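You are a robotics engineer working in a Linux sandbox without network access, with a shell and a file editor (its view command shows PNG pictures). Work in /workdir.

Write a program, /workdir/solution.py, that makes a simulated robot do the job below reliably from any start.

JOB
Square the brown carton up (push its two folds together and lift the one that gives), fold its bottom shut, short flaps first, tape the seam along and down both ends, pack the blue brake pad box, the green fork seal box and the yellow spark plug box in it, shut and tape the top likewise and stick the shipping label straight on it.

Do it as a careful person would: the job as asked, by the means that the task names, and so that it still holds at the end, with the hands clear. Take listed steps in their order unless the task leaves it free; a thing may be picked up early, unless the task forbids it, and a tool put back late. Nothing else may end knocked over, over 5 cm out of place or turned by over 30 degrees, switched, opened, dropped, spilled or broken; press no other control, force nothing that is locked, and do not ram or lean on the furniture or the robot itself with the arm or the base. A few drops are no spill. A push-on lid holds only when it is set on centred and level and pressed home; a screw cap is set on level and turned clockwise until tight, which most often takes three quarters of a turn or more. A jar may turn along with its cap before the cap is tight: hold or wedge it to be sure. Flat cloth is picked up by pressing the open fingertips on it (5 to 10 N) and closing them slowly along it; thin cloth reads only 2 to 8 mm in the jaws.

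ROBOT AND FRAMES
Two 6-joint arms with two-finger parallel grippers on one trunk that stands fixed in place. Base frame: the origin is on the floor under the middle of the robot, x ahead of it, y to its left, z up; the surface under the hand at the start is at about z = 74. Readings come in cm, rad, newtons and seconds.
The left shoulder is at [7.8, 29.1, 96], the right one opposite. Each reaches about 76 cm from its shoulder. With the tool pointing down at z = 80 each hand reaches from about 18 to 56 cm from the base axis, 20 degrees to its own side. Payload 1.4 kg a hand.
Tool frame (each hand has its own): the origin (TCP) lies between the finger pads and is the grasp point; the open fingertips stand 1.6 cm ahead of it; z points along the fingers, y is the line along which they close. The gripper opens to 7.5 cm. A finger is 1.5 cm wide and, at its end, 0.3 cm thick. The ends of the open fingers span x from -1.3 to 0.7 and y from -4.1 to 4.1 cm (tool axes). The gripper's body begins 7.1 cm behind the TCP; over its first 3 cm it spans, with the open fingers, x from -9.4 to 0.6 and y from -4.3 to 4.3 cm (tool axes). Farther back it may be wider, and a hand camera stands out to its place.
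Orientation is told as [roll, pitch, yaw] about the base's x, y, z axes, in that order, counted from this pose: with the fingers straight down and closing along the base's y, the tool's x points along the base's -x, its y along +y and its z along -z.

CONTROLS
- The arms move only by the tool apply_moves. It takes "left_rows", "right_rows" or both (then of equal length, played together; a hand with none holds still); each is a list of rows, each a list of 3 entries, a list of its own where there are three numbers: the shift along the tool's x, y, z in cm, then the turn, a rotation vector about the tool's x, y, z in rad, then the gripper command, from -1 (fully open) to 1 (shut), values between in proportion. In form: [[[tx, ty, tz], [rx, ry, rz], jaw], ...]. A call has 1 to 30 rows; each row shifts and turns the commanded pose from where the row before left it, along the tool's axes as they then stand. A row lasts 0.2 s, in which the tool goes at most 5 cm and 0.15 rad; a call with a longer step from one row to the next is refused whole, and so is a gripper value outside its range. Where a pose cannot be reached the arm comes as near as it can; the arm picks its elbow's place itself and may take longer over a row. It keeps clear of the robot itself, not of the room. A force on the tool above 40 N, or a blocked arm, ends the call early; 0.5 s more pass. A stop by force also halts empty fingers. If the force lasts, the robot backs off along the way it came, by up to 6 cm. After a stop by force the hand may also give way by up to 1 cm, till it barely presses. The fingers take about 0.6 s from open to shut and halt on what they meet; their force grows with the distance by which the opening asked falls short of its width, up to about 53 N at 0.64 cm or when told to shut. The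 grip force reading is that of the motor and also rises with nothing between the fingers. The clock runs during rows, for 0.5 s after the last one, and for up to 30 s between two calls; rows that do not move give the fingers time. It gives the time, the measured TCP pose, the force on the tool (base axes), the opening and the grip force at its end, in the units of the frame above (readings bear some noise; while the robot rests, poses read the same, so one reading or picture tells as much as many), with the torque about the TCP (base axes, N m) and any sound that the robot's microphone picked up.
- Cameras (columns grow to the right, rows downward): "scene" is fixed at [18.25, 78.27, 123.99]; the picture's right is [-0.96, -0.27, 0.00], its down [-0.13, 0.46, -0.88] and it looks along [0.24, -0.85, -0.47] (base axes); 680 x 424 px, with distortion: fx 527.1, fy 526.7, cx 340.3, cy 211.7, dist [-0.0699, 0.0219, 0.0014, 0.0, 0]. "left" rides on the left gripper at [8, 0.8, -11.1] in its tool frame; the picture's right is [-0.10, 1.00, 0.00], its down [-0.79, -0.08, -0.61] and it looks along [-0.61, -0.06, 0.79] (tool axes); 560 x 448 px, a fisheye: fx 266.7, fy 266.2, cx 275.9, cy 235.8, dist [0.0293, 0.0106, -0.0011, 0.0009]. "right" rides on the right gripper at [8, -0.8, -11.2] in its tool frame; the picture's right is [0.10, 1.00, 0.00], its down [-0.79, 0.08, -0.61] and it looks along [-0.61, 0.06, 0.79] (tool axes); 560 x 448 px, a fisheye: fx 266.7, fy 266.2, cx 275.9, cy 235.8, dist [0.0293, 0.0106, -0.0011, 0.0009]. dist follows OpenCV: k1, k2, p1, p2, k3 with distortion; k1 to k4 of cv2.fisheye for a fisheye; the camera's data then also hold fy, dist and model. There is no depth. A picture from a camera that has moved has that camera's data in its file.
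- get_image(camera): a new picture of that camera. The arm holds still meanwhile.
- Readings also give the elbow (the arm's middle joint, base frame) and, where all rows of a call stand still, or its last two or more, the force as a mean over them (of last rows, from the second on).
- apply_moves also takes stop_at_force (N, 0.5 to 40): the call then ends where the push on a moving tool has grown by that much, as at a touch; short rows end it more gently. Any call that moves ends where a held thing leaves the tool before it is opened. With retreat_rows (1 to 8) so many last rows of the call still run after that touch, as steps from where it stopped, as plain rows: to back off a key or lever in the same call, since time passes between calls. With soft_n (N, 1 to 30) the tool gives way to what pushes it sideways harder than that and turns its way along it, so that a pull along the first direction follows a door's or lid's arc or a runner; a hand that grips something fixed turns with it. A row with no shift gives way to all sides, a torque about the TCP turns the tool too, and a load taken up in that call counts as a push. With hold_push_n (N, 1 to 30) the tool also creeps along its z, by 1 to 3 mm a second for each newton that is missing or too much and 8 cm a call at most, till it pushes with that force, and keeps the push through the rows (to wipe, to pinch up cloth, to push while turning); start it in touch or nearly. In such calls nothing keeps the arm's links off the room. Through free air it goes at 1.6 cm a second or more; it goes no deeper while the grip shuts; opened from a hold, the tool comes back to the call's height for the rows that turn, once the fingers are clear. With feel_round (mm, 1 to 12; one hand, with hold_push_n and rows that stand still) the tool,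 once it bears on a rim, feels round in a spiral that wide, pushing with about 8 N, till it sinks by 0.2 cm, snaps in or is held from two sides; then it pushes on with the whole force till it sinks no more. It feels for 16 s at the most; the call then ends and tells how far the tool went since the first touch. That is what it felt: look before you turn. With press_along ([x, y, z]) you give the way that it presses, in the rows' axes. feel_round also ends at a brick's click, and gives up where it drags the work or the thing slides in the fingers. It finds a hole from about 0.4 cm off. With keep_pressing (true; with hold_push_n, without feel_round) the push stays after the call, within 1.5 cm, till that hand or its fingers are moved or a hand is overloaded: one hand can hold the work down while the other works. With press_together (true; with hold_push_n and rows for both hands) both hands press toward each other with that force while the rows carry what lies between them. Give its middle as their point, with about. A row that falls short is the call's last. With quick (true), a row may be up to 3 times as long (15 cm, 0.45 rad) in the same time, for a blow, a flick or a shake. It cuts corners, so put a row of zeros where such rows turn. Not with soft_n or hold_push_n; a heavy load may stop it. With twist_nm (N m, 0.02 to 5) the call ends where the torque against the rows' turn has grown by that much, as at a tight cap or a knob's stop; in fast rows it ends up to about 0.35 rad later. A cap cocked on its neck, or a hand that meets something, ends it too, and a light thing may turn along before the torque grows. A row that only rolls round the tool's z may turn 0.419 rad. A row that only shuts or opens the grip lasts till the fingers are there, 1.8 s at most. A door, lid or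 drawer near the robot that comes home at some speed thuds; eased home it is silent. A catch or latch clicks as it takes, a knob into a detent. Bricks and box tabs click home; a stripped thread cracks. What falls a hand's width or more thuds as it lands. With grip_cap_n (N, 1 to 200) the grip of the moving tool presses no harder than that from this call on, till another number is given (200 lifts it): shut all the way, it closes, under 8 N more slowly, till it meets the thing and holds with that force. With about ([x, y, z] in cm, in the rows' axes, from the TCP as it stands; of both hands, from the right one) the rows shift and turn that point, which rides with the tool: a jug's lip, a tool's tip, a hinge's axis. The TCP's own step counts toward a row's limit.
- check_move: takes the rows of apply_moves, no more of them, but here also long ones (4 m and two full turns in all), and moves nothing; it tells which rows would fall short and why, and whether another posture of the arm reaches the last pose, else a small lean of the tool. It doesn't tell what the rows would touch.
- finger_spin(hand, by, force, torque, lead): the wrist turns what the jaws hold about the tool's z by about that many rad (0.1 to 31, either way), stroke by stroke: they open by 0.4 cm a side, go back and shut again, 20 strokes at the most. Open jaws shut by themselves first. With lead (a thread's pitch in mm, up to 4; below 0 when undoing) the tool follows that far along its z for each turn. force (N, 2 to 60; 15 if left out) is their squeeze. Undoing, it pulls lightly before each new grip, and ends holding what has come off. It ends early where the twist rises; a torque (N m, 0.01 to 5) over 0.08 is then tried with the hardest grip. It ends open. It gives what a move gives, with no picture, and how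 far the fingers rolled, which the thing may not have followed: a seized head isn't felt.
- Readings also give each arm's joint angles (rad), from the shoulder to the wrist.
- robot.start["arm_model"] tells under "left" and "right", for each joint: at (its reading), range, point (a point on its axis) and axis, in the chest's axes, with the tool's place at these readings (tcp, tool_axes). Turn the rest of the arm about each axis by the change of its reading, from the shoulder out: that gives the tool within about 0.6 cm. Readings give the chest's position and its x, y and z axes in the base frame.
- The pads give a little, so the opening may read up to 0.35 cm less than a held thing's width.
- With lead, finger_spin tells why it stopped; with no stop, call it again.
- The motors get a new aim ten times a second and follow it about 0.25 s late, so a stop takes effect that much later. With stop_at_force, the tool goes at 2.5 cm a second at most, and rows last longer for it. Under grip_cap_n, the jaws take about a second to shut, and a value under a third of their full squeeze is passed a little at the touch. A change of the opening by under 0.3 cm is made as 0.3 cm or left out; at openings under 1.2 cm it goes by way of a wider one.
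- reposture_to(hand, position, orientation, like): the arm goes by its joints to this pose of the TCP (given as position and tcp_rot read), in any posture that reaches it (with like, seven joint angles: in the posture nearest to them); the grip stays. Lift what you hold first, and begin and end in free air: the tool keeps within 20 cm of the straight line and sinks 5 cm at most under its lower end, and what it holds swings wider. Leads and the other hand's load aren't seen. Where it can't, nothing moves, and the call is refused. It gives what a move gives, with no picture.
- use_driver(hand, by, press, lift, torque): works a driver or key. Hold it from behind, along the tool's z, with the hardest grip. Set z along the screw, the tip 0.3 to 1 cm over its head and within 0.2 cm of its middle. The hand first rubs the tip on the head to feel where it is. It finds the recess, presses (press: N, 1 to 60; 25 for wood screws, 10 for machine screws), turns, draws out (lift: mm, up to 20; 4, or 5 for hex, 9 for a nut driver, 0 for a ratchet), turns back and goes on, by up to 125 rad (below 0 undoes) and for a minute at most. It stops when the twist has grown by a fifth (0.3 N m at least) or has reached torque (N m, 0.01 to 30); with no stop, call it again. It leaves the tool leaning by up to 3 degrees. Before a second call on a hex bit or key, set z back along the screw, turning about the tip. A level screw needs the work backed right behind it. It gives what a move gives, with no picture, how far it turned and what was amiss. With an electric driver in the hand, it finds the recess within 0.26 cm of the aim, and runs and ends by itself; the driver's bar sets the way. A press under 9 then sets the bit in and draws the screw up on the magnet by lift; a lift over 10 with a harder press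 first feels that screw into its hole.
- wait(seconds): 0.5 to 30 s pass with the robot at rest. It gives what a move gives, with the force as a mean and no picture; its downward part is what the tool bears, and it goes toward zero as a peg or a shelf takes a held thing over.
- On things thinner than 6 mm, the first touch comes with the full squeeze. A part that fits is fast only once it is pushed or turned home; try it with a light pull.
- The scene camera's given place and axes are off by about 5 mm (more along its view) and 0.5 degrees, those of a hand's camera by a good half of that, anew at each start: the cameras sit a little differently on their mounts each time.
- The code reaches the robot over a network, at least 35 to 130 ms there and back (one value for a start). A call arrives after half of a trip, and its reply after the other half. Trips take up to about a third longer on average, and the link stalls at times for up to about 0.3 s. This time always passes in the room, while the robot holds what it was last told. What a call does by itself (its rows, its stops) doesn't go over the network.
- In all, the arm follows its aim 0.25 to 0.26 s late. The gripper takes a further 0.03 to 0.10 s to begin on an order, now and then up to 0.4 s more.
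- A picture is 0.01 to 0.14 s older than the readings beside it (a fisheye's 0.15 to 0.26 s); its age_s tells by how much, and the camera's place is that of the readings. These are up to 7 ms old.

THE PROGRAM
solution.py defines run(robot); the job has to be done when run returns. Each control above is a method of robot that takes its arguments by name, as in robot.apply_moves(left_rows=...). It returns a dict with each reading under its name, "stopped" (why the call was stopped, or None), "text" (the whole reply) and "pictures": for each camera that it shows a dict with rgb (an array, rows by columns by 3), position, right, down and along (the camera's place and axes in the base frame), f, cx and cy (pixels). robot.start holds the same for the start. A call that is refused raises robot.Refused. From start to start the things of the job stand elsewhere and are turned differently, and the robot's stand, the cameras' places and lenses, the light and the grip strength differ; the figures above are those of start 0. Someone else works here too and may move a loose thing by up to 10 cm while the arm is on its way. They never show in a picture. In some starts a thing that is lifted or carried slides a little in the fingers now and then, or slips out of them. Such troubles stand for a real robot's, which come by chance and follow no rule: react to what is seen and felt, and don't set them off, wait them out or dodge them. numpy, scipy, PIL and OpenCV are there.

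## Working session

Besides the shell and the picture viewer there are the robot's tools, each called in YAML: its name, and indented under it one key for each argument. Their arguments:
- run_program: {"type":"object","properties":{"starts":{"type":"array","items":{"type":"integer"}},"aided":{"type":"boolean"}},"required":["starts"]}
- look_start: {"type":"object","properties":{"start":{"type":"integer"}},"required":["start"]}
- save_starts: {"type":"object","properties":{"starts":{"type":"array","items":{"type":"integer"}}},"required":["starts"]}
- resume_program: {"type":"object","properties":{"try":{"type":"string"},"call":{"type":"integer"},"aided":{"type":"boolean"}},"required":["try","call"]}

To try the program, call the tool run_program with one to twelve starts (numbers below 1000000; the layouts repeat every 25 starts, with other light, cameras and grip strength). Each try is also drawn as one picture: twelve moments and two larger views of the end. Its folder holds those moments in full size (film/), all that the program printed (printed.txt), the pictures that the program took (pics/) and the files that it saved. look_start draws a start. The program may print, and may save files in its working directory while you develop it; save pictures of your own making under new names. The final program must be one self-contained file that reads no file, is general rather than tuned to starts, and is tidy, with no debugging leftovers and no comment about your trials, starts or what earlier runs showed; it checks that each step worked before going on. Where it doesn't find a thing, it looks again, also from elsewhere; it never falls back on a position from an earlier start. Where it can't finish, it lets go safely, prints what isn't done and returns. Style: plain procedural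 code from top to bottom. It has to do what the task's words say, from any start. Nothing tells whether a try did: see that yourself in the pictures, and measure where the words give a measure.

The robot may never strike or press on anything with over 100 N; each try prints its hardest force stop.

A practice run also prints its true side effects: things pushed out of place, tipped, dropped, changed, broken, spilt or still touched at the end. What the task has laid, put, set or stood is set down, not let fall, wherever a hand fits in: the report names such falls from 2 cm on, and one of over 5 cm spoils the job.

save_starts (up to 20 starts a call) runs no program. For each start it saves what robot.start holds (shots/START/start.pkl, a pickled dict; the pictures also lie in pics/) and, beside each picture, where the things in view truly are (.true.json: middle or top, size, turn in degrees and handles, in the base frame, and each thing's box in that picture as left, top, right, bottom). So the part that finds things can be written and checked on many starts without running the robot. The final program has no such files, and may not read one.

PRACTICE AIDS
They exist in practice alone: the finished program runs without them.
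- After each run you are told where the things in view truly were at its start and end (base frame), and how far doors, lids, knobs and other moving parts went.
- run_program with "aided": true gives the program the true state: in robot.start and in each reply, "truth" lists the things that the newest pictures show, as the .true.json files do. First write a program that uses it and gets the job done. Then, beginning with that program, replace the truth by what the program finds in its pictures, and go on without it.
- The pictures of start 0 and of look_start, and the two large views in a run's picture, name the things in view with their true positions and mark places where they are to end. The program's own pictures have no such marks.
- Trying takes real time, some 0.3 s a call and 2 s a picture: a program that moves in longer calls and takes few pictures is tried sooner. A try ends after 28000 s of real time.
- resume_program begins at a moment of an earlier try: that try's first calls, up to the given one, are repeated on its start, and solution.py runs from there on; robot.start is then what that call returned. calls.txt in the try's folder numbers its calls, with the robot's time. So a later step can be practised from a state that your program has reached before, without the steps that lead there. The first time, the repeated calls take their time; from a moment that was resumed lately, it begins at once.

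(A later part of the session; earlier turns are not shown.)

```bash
    survey(loose=(FAR, NEAR))
    take_gun(WORK_GRIP)
    approach("right", taping(-END - 4, -down, 0), point=in_tool(WORK_GRIP, np.zeros(3)))
    press_shut()
    holder = steady(lean)
    roll(-END - 1, -down, 0)
    settle("right")
    roll(-END, -down, 0, (0, 5, 0))
    roll(-END, -1.2, 0, (0, 5, 0))
    roll(-END - 0.5, -1.2, 0)
    roll(-END - 0.5, ROLLER + 0.6, 0)
    roll(-10.3, ROLLER + 0.6, 0)
    settle("right")
    roll(-10.3, ROLLER, 0, (0, 0, -5.5))
    roll(-3, ROLLER, 0, (0, 0, -5.5))
    stay("left", push=dict(left=np.zeros(3)))
    move(v=1, left=shifted(S.aim["left"], way(0, 4, 4))); th('let go')
    travel("left", PARK["left"])
    roll(10.3, ROLLER, lean, (0, 0, -5.5)); th('top')
    checkpoint('top')
    approach("left", holder(4), 0)
    move(v=0.5, left=holder(0), push=dict(left=-13 * EZ)); th('steady')
    roll(10.3, ROLLER + 0.6, lean)
    roll(END + 0.6, ROLLER + 0.6, lean)
    roll(END + 0.6, -1.0, lean)
    settle("right")
    roll(END, -1.0, lean, (0, -5, 0))
    roll(END, -down, lean, (0, -5, 0))
    roll(END + 1.5, -down, lean)
    roll(END + 11, -down + 3, lean, v=1); th('cut')
    move(v=1, left=holder(4), push=dict(left=np.zeros(3)))
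    travel("left", PARK["left"])
E
cat > src/y_run.py <<'E'


# ---------------------------------------------------------------- the job

def get_ready():
    """Calibrate, find the things, and lay the gun out of the way. Gives the gun's first place and the carton's place for work."""
    flat = calibrate()
    x, y = flat[:2]
    note_carton(lying(*flat, 2), (2, STRAIGHT, STRAIGHT))
    S.room["table"] = [block((x - 20, 120), (-130, 80), (60, TABLE))]
    S.room["leaflet"] = [block((x + 23, 120), (y - 35, y + 30), (TABLE, TABLE + 24))]
    S.room["unseen"] = [block((x - 20, 120), (-130, 80), (TABLE, TABLE + 8))]
    attempt(seek_supplies, x - 2, y + 30)
    attempt(seek_gun, x + 3, y - 39)
    del S.room["unseen"]
    return flat, S.spot["gun"], work_place(flat)
E
cat > src/h_pack.py <<'E'


# ---------------------------------------------------------------- packing

def note_label(x):
    S.spot["label"], S.room["feeder"] = x, carried(upright(*x, 0), [block((-3.5, 8.6), (-6, 6), (TABLE, LABEL_HIGH))])


def note_box(name, x, floor):
    size = BOXES[name][1]
    S.spot[name], S.room[name] = x, [(*upright(*x, floor + size[2] / 2), size / 2)]


def seek_supplies(x, y):
    """Find the tray, the boxes and the label's feeder round a place."""
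    for turned, far in ((0, 32), (-25, 38), (20, 40)):
        cams = [watch("left", corners(block((x - 16, x + 20), (y - 16, y + 16), (TABLE, TABLE + 4))), turned, 20, far)]
        tray, label = find_tray(cams, around(x, y, 30)), find_label(cams, around(x + 12, y, 26))
        boxes = {name: find_box(cams, name, around(x - 4, y, 26)) for name in BOXES}
        if tray is not None and label is not None and all(box is not None for box in boxes.values()):
            S.room["tray"] = [tray]
            for name, box in boxes.items():
                note_box(name, box, TRAY_FLOOR)
            return note_label(label)
    raise Trouble("the tray, the boxes and the label were not all found")
E
cat >> src/z_dev.py <<'E'


def dev_carton(place, shape):
    T = truth(); B = panels(place, *shape)
    walls = np.array([t['centre'] for k, t in T.items() if re.fullmatch(r'\w+ wall|brown carton', k)])
    if not len(walls): return ()
    mine = np.array([b[0] for b in B[::3]]); d = cdist(walls, mine)
    return 'err', (mine[d.argmin(1)] - walls).mean(0), 'spread %.2f' % np.std(mine[d.argmin(1)] - walls, axis=0).max(), 'sq', (T.get('left wall') or T.get('right wall') or {}).get('now')
E
cat > dev/p1.py <<'E'

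def run(robot):
    begin(Counter(robot))
    flat, home, work = get_ready()
    rest_at = gun_rest(flat, work); log('work', work, 'home', home, 'rest', rest_at)
    attempt(move_gun, rest_at)
    X = dict(flat=flat, home=home, work=work, rest_at=rest_at)
    checkpoint('ready', **X)
    attempt(square_up, tries=2)
    checkpoint('square', **X)
    stand_up(work)
    checkpoint('stand', **X)
    fold_flaps(152)
    checkpoint('folded', **X)
    tape()
    put_gun(rest_at, WORK_GRIP)
    checkpoint('taped', **X)
E
python3 - <<'E'
s=open('/workdir/dry.py').read()
a=s.index('def fake_calibrate'); b=s.index("_pose = G['pose']")
s=s[:a]+'''S = G['S']; vec = G['vec']
def fake_calibrate():
    for h in ('left', 'right'): G['learn_eye'](G['develop'](h, S.last['pictures'][h]))
    G['swing'](**G['PARK']); T = G['truth'](); c = T.get('brown carton') or T['left top flap']
    return np.array([*c['centre'][:2], 0.0]) - (0 if 'size' in c else np.array([8.5, 3.5, 0]))
G['calibrate'] = fake_calibrate
def named(n): return [t for k, t in G['truth']().items() if k.startswith(n)][0]
def f_box(cams, n, *a, **k): return S.spot[n] if n in S.spot else vec(*named(n)['centre'][:2], named(n)['yaw'] % 180)
def f_tray(*a): y = named('yellow'); return vec(*y['centre'][:2], 74.7), G['rot'](G['EZ'], y['yaw'] + 89), vec(12, 8, 0.7)
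def f_gun(cams, z): return S.spot['gun'] if 'gun' in S.spot else vec(S.place[0][0] + 17, S.place[0][1] + 7.5 - 44, -8)
G.update(find_box=f_box, find_tray=f_tray, find_gun=f_gun, find_label=lambda *a: vec(*named('shipping')['centre'][:2], named('shipping')['yaw'] + 90),
         find_carton=lambda cams, place, shape, *a: (place, shape, 1.0), refine=lambda cams, f, b, x, *a, **k: (x, 1.0), keep=lambda *a: 0, hued=lambda *a: 0,
         look=lambda n: None, th=lambda *a: 0, shut=lambda h, f, a, b: G['stay'](h, gap={h: 0}) or S.last.update({h + '_finger_gap': (a + b) / 2}) or S.robot.r.r.update({h + '_finger_gap': (a + b) / 2}) or True)
if os.path.exists('/workdir/dry_more.py'): exec(open('/workdir/dry_more.py').read())
'''+s[b:]
s=s.replace("            s.r[h + '_finger_gap'] = (1 - j) * 3.75\n","            if not (j > 0.999 and S.thing.get(h)): s.r[h + '_finger_gap'] = (1 - j) * 3.75\n")
s=s.replace("r = Robot(int(k)); G['S'].aim.clear()","r = Robot(int(k)); [d.clear() for d in (S.aim, S.room, S.spot)]; t0 = time.time()")
s=s.replace("import sys,","import time, sys,")
s=s.replace("round(r.r['time']), 's')","round(r.r['time']), 's', 'cpu %.0f' % (time.time() - t0), 'LOW:', [l.strip() for l in open('log.txt') if l.startswith('TROUBLE') or l.startswith('decide') and float(l.split()[-1]) < 0.45 or l.startswith('plan') and float(re.search(r' (-?[.\\d]+) ', l).group(1)) < 0.45])")
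s=s.replace("import time, sys,","import re, time, sys,")
s=s.replace("os.makedirs('/tmp/dry', exist_ok=True)","DIR = os.environ.get('DRY', '/tmp/dry'); os.makedirs(DIR, exist_ok=True)").replace("os.chdir('/tmp/dry')","os.chdir(DIR)")
open('/workdir/dry.py','w').write(s)
E
./mk.sh dev/p1.py; OMP_NUM_THREADS=1 python3 dry.py 1; grep -v '^roll' /tmp/dry/log.txt | cut -c1-200
```

```text
1 FAIL Trouble('the left hand finds no free way') [(1833, 'stand_up(work)'), (1349, 'attempt(tip_over, work, -1)'), (589, 'raise Trouble(f"the {hand} hand finds no free way")')]
== seek_supplies 46.0 18.0
== seek_gun 51.0 -51.0
decide set the gun down [ 36.68 -63.61  27.18] 1.0
work (46, -23, 125) home [ 65. -56.  -8.] rest [ 55.49 -57.55  27.18]
== move_gun
gun again [0. 0. 0.] 1.0
checkpoint ready call 17
== square_up
decide hold the left fold [15.] 1.0
decide lift the right fold [8.] 1.0
checkpoint square call 49
== tip_over
decide clamp the carton [ 62.49 -10.41   0.2   29.28] 1.0
decide clamp the carton [63.43 44.8  -3.9  20.99] 0.31
TROUBLE the left hand finds no free way
== tip_over
decide clamp the carton [ 65.92 -10.36  -1.21  25.15] 1.0
decide clamp the carton [ 54.87  44.18 -19.62  19.66] 0.18
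TROUBLE the left hand finds no free way
== tip_over
decide clamp the carton [ 65.92 -10.36  -1.21  25.15] 1.0
decide clamp the carton [ 54.87  44.18 -19.62  19.66] 0.18
TROUBLE the left hand finds no free way
== tip_over
decide clamp the carton [ 65.92 -10.36  -1.21  25.15] 1.0
decide clamp the carton [ 54.87  44.18 -19.62  19.66] 0.18
TROUBLE the left hand finds no free way
```

```bash
cd /workdir; ls; wc -l src/*.py; cat mk.sh; cat src/a_geom.py src/b_arm.py
```

```text
L.py
__pycache__
ba.py
ba2.py
ck_a70_1.pkl
ck_a90_1.pkl
ck_cal_1.pkl
ck_creased.pkl
ck_down.pkl
ck_end.pkl
ck_gun_1.pkl
ck_half.pkl
ck_lab0.pkl
ck_lab1.pkl
ck_lab2.pkl
ck_lab4.pkl
ck_long.pkl
ck_short1.pkl
ck_short2.pkl
ck_short3.pkl
ck_short4.pkl
ck_shut.pkl
ck_sq_1.pkl
ck_stand_1.pkl
ck_tape_1.pkl
ck_wall.pkl
ck_wall_1.pkl
col.py
crop.py
cs.py
dev
dry.py
em.py
em2.py
em3.py
em4.py
f1.py
f2.py
fast.py
g1.py
last.sh
lay.py
lay2.py
mk.sh
mont.py
ov.py
ov2.py
pics
plot.py
pnp.py
pr1.py
pr2.py
r1.py
r2.py
r3.py
r4.py
r5.py
r6.py
r7.py
r8.py
r9.py
runs
shots
solution.py
src
src_old
start0
t1.py
t2.py
t3.py
t4.py
t5.py
t6.py
t7.py
t8.py
t_cal.py
v
  130 src/a_geom.py
  300 src/b_arm.py
  216 src/c_plan.py
  267 src/c_see.py
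   92 src/d_cal.py
  171 src/d_find.py
  174 src/e_carton.py
  177 src/f_flaps.py
  179 src/g_tape.py
   25 src/h_pack.py
   16 src/y_run.py
   75 src/z_dev.py
 1822 total
#!/bin/bash
# mk.sh [-c checkpoint.pkl] files...
ck=""; if [ "$1" = "-c" ]; then ck=$2; shift 2; fi
cat src/[a-y]_*.py src/z_dev.py > solution.py
if [ -n "$ck" ]; then echo "CHECKPOINT = '$(base64 -w0 $ck)'" >> solution.py; python3 -c "import pickle;print('resume at call',pickle.load(open('$ck','rb'))[0])"; fi
cat "$@" >> solution.py; python3 -m py_compile solution.py
import functools
import itertools
import math
import re

import cv2
import numpy as np
from scipy.spatial.distance import cdist
from scipy.spatial.transform import Rotation

HANDS = ("left", "right")
EX, EY, EZ = np.eye(3)
DOWN = np.diag([-1.0, 1.0, -1.0])
rad, deg, norm = math.radians, math.degrees, np.linalg.norm


class Trouble(Exception):
    """A step cannot be done."""


# ---------------------------------------------------------------- geometry
# Lengths are in cm, angles in degrees (joints: radians). A pose is (point, axes);
# a block is (middle, axes, half sizes).

def vec(*a):
    return np.array(a, float)


def unit(v):
    return np.asarray(v, float) / norm(v, axis=-1, keepdims=True)


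def sin(degrees):
    return math.sin(rad(degrees))


def cos(degrees):
    return math.cos(rad(degrees))


def turn(w):
    """Rotation by a rotation vector in degrees."""
    return cv2.Rodrigues(np.radians(np.asarray(w, float)))[0]


def rot(axis, degrees):
    return turn(unit(axis) * degrees)


def turn_of(R):
    return np.degrees(Rotation.from_matrix(R).as_rotvec())


def heading(v):
    return deg(math.atan2(v[1], v[0]))


def wrap(angle, period=360.0):
    return (angle + period / 2) % period - period / 2


def tool(yaw=0.0, pitch=0.0, roll=0.0, side=0.0):
    """Tool axes: fingers down, raised by pitch toward the heading yaw, leant to the left by side, rolled."""
    return rot(EZ, yaw) @ rot(EY, -pitch) @ rot(EX, side) @ rot(EZ, roll) @ DOWN


def at(place, R, point):
    """The pose that puts a point, given in the tool's axes, at a place."""
    return np.asarray(place, float) - R @ np.asarray(point, float), R


def between(a, b, t):
    return a[0] + (b[0] - a[0]) * t, a[1] @ turn(turn_of(a[1].T @ b[1]) * t)


def line(a, b, n):
    return [between(a, b, i / n) for i in range(1, n + 1)]


def steps(a, b, cm, degrees):
    return max(1, math.ceil(max(norm(b[0] - a[0]) / cm, norm(turn_of(a[1].T @ b[1])) / degrees)))


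def depth(origin, dirs, blocks):
    """Distance along each ray to the nearest block (inf where there is none)."""
    best = np.full(len(dirs), np.inf)
    for c, A, s in blocks:
        o, d = (origin - c) @ A, dirs @ A + 1e-12
        t0, t1 = (-s - o) / d, (s - o) / d
        near, far = np.minimum(t0, t1).max(1), np.maximum(t0, t1).min(1)
        best = np.where((near < far) & (near > 0), np.minimum(best, near), best)
    return best


def clearance(points, blocks):
    """Distance from each point to the nearest block (below 0: inside)."""
    c, A, s = (np.array(part) for part in zip(*blocks))
    d = np.abs((points - c[:, None]) @ A) - s[:, None]
    return (np.sqrt((np.maximum(d, 0) ** 2).sum(2)) + np.minimum(d.max(2), 0)).min(0)


def within(frame, *point):
    return frame[0] + frame[1] @ vec(*point)


def upright(x, y, yaw, z):
    return vec(x, y, z), rot(EZ, yaw)


def carried(frame, blocks):
    return [(within(frame, *c), frame[1] @ A, s) for c, A, s in blocks]


def corners(*blocks):
    return np.vstack([c + (np.array(list(itertools.product((-1, 1), repeat=3))) * s) @ A.T for c, A, s in blocks])


def swung(goal, hinge, axis, angle):
    Q = rot(axis, angle)
    return hinge + Q @ (goal[0] - hinge), Q @ goal[1]


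def shifted(goal, by):
    return goal[0] + by, goal[1]


def block(x, y, z):
    """The upright block between these bounds."""
    bounds = np.array([x, y, z], float)
    return bounds.mean(1), np.eye(3), (bounds[:, 1] - bounds[:, 0]) / 2


# ---------------------------------------------------------------- the arms

LIMITS = np.array([[-2.583, 3.019], [-1.536, 2.059], [0.035, 3.054], [-1.536, 1.536], [0.035, 3.107], [-2.059, 2.059]])
UPPER, FORE, CRANK = 26.4, math.hypot(24.5, 6.0), math.atan2(6.0, 24.5)
STIFFNESS = vec(80, 80, 80, 10, 10, 10)                     # of the motors, N m per rad
FLEX = np.radians([0.05, 0.045, 0.08, 0.32, 0.6, 0.5])      # behind the motors, rad per N m
BACKLASH = np.radians([0.16, 0.08, 0.04, 0.03, 0.08, 0.09])
SAG = np.radians([0, -0.1, -0.2, 0, 0, 0])
TIP = vec(-0.2, 0, 1.6)
OPEN = 7.5


class S:
    """What the program keeps between its steps."""
    robot = last = None
    cal = {}    # per camera: errors of the arm's base (6), its joints (6) and the camera's mount (6)
    cmd = {}    # pose last commanded, as the motors count it
    aim = {}    # true pose last wanted
    lag = {}    # side of each joint's friction band, -1 to 1
    trim = {}   # joint offsets that make up for what is left of the sag
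    push = {}   # force that the hand is to exert, and where (tool axes)
    load = {}   # weight that the hand carries, and where (tool axes)
    gap = {}    # opening last asked for
    held = {}   # points of what the hand carries (tool axes)
    thing = {}  # name of what the hand carries
    room = {}   # blocks of each thing to keep clear of
    white = {}  # tint of the bench in each camera
    eye = {}    # a picture by each hand's camera, for planning where to look from
    spot = {}   # x, y and heading of each loose thing where it was last seen or set down
    place = shape = None    # the carton's pose; its corner angle and the angles of its lower and upper flaps


def side_of(hand):
    return 1 if hand == "left" else -1


def fk(hand, q):
    """Tool pose as the motors count it, and the six joints' points and axes."""
    s = side_of(hand)
    p, R, points, axes = vec(6, 30 * s, 96), np.eye(3), [], []
    for axis, angle, link in zip((-s * EZ, EY, EY, EY, s * EX, s * EZ), np.degrees(q) - (0, 0, 90, 90, 90, 0),
                                 ((2, 0, 0), (0, 0, UPPER), (24.5, 0, 6), (0, 0, -7.4), (0, 0, 0), (-4.4, 0, -16.63))):
        points.append(p)
        axes.append(R @ axis)
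        R = R @ turn(axis * angle)
        p = p + R @ link
    return p, R @ DOWN, np.array(points), np.array(axes)


def ik(hand, p, R):
    """Joint angles for a pose as the motors count it, and their margin to the limits (below 0: out of reach)."""
    s = side_of(hand)
    w = p - R @ vec(4.4, 0, 16.63) - vec(6, 30 * s, 96)
    yaw = math.atan2(w[1], w[0])
    M = rot(EZ, -deg(yaw)) @ R @ DOWN
    pitch, side, roll = math.atan2(M[0, 2], M[2, 2]), -math.asin(np.clip(M[1, 2], -1, 1)), math.atan2(M[1, 0], M[1, 1])
    r, h = math.hypot(w[0], w[1]) - 2 + 7.4 * math.sin(pitch), w[2] + 7.4 * math.cos(pitch)
    d = math.hypot(r, h)
    bend = math.acos(np.clip((d * d - UPPER**2 - FORE**2) / (2 * UPPER * FORE), -1, 1))
    lift = math.atan2(r, h) - math.atan2(FORE * math.sin(bend), UPPER + FORE * math.cos(bend))
    q = vec(-s * yaw, lift, bend + CRANK, pitch - lift - bend - CRANK + math.pi, math.pi / 2 + s * side, s * roll)
    return q, min(np.min(q - LIMITS[:, 0]), np.min(LIMITS[:, 1] - q), (UPPER + FORE - d) / 10)


def torques(hand, q, force, point):
    """Joint torques (N m) of a force at a point of the tool."""
    p, R, points, axes = fk(hand, q)
    return (np.cross(p + R @ point - points, force) * axes).sum(1) / 100


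def weight(hand, q):
    """Joint torques (N m) of the arm's own weight."""
    p, R, points, axes = fk(hand, q)
    masses = [(1.47, points[1:3].mean(0), 2), (0.98, points[2:4].mean(0), 3), (0.47, points[3], 3),
              (0.4, points[4], 4), (0.8, p + R @ vec(-3, 0, -9), 6)]
    return sum((np.cross(c - points, -0.0981 * m * EZ) * axes).sum(1) * (np.arange(6) < n) for m, c, n in masses)


def friction(q):
    """How far each joint trails its aim; it grows with the weight that the joint bears."""
    fore, hand = math.sin(q[1] + q[2] - CRANK), math.sin(q[1] + q[2] + q[3] - math.pi)
    return np.radians([0.38, 0.3 + 0.11 * abs(6.2 * math.sin(q[1]) + 5.2 * fore - 1.1 * hand), 0.8, 0.6 + 0.5 * abs(hand), 0.75, 0.65])


def effort(hand, q, push=None):
    """Joint torques that the hand's push and its load call for."""
    force, point = S.push[hand] if push is None else push
    return torques(hand, q, force, point) + torques(hand, q, S.load[hand][0] * EZ, S.load[hand][1])


def bent(hand, q):
    """Motor angles plus the give of the parts behind the motors."""
    return q + FLEX * (weight(hand, q) - effort(hand, q)) - BACKLASH * S.lag[hand]


def calibrated(hand, q, cal):
    """True tool pose for joint angles q."""
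    p, R = fk(hand, q + np.radians(cal[6:12]))[:2]
    base, tilt = vec(6, 30 * side_of(hand), 96), turn(cal[3:6])
    return base + cal[:3] + tilt @ (p - base), tilt @ R


def solve(hand, goal):
    """Joint angles for a true tool pose, and their margin to the limits."""
    cal = S.cal[hand]
    base, tilt = vec(6, 30 * side_of(hand), 96), turn(cal[3:6])
    q, margin = ik(hand, base + tilt.T @ (goal[0] - cal[:3] - base), tilt.T @ goal[1])
    q = q - np.radians(cal[6:12])
    return q, min(margin, np.min(q - LIMITS[:, 0]), np.min(LIMITS[:, 1] - q))


def reading(hand, reply=None):
    reply = reply or S.last
    return np.array(reply[hand + "_position"], float), Rotation.from_euler("xyz", reply[hand + "_tcp_rot"]).as_matrix() @ DOWN


def joints(hand):
    return bent(hand, ik(hand, *reading(hand))[0])


def pose(hand):
    return calibrated(hand, joints(hand), S.cal[hand])


def where(hand, point=TIP):
    p, R = pose(hand)
    return p + R @ point


def opening(hand):
    return S.last[hand + "_finger_gap"]


def hand_parts(goal, gap):
    """The hand as convex sets of points: two fingers, the body, the wrist and the camera."""
    def cuts(*rows):
        return np.array([(x, y, z) for z, xs, ys in rows for x in xs for y in ys], float)
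    g, w = gap / 2, 5.9 - 0.15 * gap
    finger = cuts((1.6, (-1.0, 0.6), (g, g + 0.3)), (-1, (-2.6, 0.7), (g, g + 0.75)), (-6.6, (-8.0, 0.7), (g, g + 2.6)))
    parts = [finger, finger * (1, -1, 1), cuts((-7.1, (-9.4, 0.6), (-w, w)), (-10.1, (-9.4, 0.6), (-w, w))),
             cuts((-10, (-7.4, -1.4), (-3, 3)), (-19.5, (-7.4, -1.4), (-3, 3))),
             cuts((-9.8, (7.3, 10.5), (-2.3, 2.3)), (-13.5, (-1.4, 10.5), (-2.3, 2.3)))]
    return [goal[0] + part @ goal[1].T for part in parts]


def skeleton(hand, q):
    """The arm as a line through its shoulder, elbow, crank and two wrist joints to the wrist's motor."""
    points, axes = fk(hand, q)[2:]
    crank = points[2] + rot(axes[2], deg(CRANK) - 90) @ (points[3] - points[2]) * 6 / FORE
    return np.array([*points[1:3], crank, *points[3:5], points[4] + 7 * side_of(hand) * axes[4] + 0.2 * (points[3] - points[4])])


def arm_parts(hand):
    """The arm's links as convex sets of points."""
    points = skeleton(hand, joints(hand) + np.radians(S.cal[hand][6:12])) + S.cal[hand][:3]
    ball = 4.6 * np.vstack([np.eye(3), -np.eye(3), unit(np.array(np.meshgrid(*[(-1, 1)] * 3)).reshape(3, -1).T)])
    return [np.vstack([a + ball, b + ball]) for a, b in zip(points, points[1:])]


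# ---------------------------------------------------------------- moving

def resync(hand):
    """Take the measured pose as the commanded one, as the robot does when it is blocked."""
    S.lag[hand], S.trim[hand], S.push[hand] = np.zeros(6), np.zeros(6), (np.zeros(3), TIP)
    S.cmd[hand], S.aim[hand] = reading(hand), pose(hand)


def regain(hand):
    """Make the commanded pose known again after the arm has fallen short of it."""
    try:
        place, R = reading(hand)
        S.last = S.robot.reposture_to(hand=hand, position=S.last[hand + "_position"], orientation=S.last[hand + "_tcp_rot"])
        resync(hand)
        S.cmd[hand] = place, R
    except S.robot.Refused:
        resync(hand)


def carry(hand, name, points=np.zeros((0, 3)), load=(0.0, TIP)):
    S.thing[hand], S.held[hand], S.load[hand] = name, points, load


def begin(robot):
    S.robot, S.last = robot, robot.start
    S.cal["scene"] = np.zeros(18)
    for hand in HANDS:
        S.cal[hand] = np.r_[0, 0, 0, 0, -1.0, np.zeros(13)]
        S.gap[hand] = min(OPEN, opening(hand))
        carry(hand, None)
        resync(hand)


def commands(hand, path, push):
    """Commanded poses for a path of true ones: each joint is aimed past its friction, sag and load."""
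    before, (f0, point) = solve(hand, S.aim[hand])[0], S.push[hand]
    f1 = f0 if push is None else np.asarray(push, float)
    solved = [solve(hand, goal) for goal in path]
    if min(margin for _, margin in solved) < 0.005:
        log("REACH", hand, min(zip(solved, path), key=lambda s: s[0][1]))
        raise Trouble(f"a place is out of the {hand} hand's reach")
    out = []
    for i, (q, _) in enumerate(solved):
        S.push[hand] = (f0 + (f1 - f0) * (i + 1) / len(path), point)
        S.lag[hand] = np.clip(S.lag[hand] + (q - before) / rad(0.25), -1, 1)
        S.trim[hand] = S.trim[hand] * np.exp(-np.abs(q - before) / rad(8))
        before = q
        c = 2 * q - bent(hand, q) + S.lag[hand] * friction(q) + SAG + S.trim[hand] + effort(hand, q) / STIFFNESS
        c = np.clip(c, LIMITS[:, 0] + 0.01, LIMITS[:, 1] - 0.01)
        c[2] = max(c[2], CRANK + 0.12)
        out.append(fk(hand, c)[:2])
    S.aim[hand] = path[-1]
    return out


def play(paths, push=None, gap=None, **options):
    """Run a path of true poses for one hand or both, going over to the given pushes and openings."""
    push, gap = push or {}, gap or {}
    n = max(len(path) for path in paths.values())
    aims = {h: (path + [path[-1]] * n)[:n] for h, path in paths.items()}
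    gaps = {h: np.linspace(S.gap[h], gap.get(h, S.gap[h]), n + 1)[1:] for h in paths}
    track = {h: [(S.cmd[h], S.aim[h])] for h in paths}
    cmds = {h: commands(h, aims[h], push.get(h)) for h in paths}
    S.gap.update(gap)
    rows = {h: [] for h in paths}
    for i in range(n):
        k = max(steps(S.cmd[h], cmds[h][i], 4.85, 8.3) for h in paths)
        for h in paths:
            for q, Q in line(S.cmd[h], cmds[h][i], k):
                p, R = S.cmd[h]
                t, w = (R.T @ (q - p)).round(2), np.radians(turn_of(R.T @ Q)).round(3)
                t, w = t * (norm(t) > 0.045), w * (norm(w) > 0.0025)
                rows[h].append([t.tolist(), w.tolist(), float(1 - 2 * gaps[h][i] / OPEN)])
                S.cmd[h] = (p + R @ t, R @ turn(np.degrees(w)))
                track[h].append((S.cmd[h], aims[h][i]))
    for k in range(0, len(rows[h]), 30):
        S.last = S.robot.apply_moves(**{h + "_rows": r[k:k + 30] for h, r in rows.items()}, **options)
        log_reply()
        if "out of reach" in S.last["text"]:
            for h in paths:
                regain(h)
            raise Trouble("an arm fell short of its way")
        if S.last["stopped"]:
            found = re.search(r"row (\d+)", S.last["stopped"])
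            end = k + (int(found.group(1)) if found else 30)
            for h in paths:
                if "measured one" in S.last["stopped"]:
                    resync(h)
                else:
                    S.cmd[h], S.aim[h] = min(track[h][k:end + 1], key=lambda t: norm(t[0][0] - reading(h)[0]))
            raise Trouble("a move was " + S.last["stopped"])


def move(v=4.0, n=1, push=None, gap=None, options=None, **goals):
    """Go in a straight line, at v cm a row and in at least n rows."""
    n = max(n, *(steps(S.aim[h], goal, v, min(6.5, 2 + 2 * v)) for h, goal in goals.items()))
    play({h: line(S.aim[h], goal, n) for h, goal in goals.items()}, push, gap, **(options or {}))


def swing(gap=None, **goals):
    """Go through free air by the joints."""
    ends = {h: (solve(h, S.aim[h])[0], solve(h, goal)[0]) for h, goal in goals.items()}
    n = max(int(np.abs(b - a).max() / 0.085) + 2 for a, b in ends.values())
    play({h: [calibrated(h, a + (b - a) * i / n, S.cal[h]) for i in range(1, n)] + [goals[h]] * 2
          for h, (a, b) in ends.items()}, gap=gap)


def stay(*hands, n=3, push=None, gap=None, **options):
    play({h: [S.aim[h]] * n for h in hands}, push, gap, **options)


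def settle(*hands, tol=0.15, rounds=3):
    """Trim away what the hands have fallen short of their aims."""
    for _ in range(rounds):
        todo = [h for h in hands if norm(pose(h)[0] - S.aim[h][0]) > tol or norm(turn_of(pose(h)[1].T @ S.aim[h][1])) > 6 * tol]
        if not todo:
            return
        for h in todo:
            short = solve(h, S.aim[h])[0] - joints(h)
            off = np.abs(short) > np.radians([0.12, 0.12, 0.15, 0.25, 0.25, 0.5])
            S.trim[h] = np.where(off & (S.lag[h] * np.sign(short) > 0.9), S.trim[h] + 0.8 * short, S.trim[h])
            S.lag[h] = np.where(off, np.sign(short), S.lag[h])
        stay(*todo, n=2)


def rest(seconds):
    S.last = S.robot.wait(seconds=seconds)


def miss(hand):
    """How far the point that pushes is from where it should be."""
    return where(hand, S.push[hand][1]) - within(S.aim[hand], *S.push[hand][1])


def shut(hand, force, thinnest, thickest):
    """Close the fingers; is something of this thickness between them?"""
    stay(hand, n=7, gap={hand: 0}, grip_cap_n=force)
    stay(hand)
    return thinnest <= opening(hand) <= thickest
```

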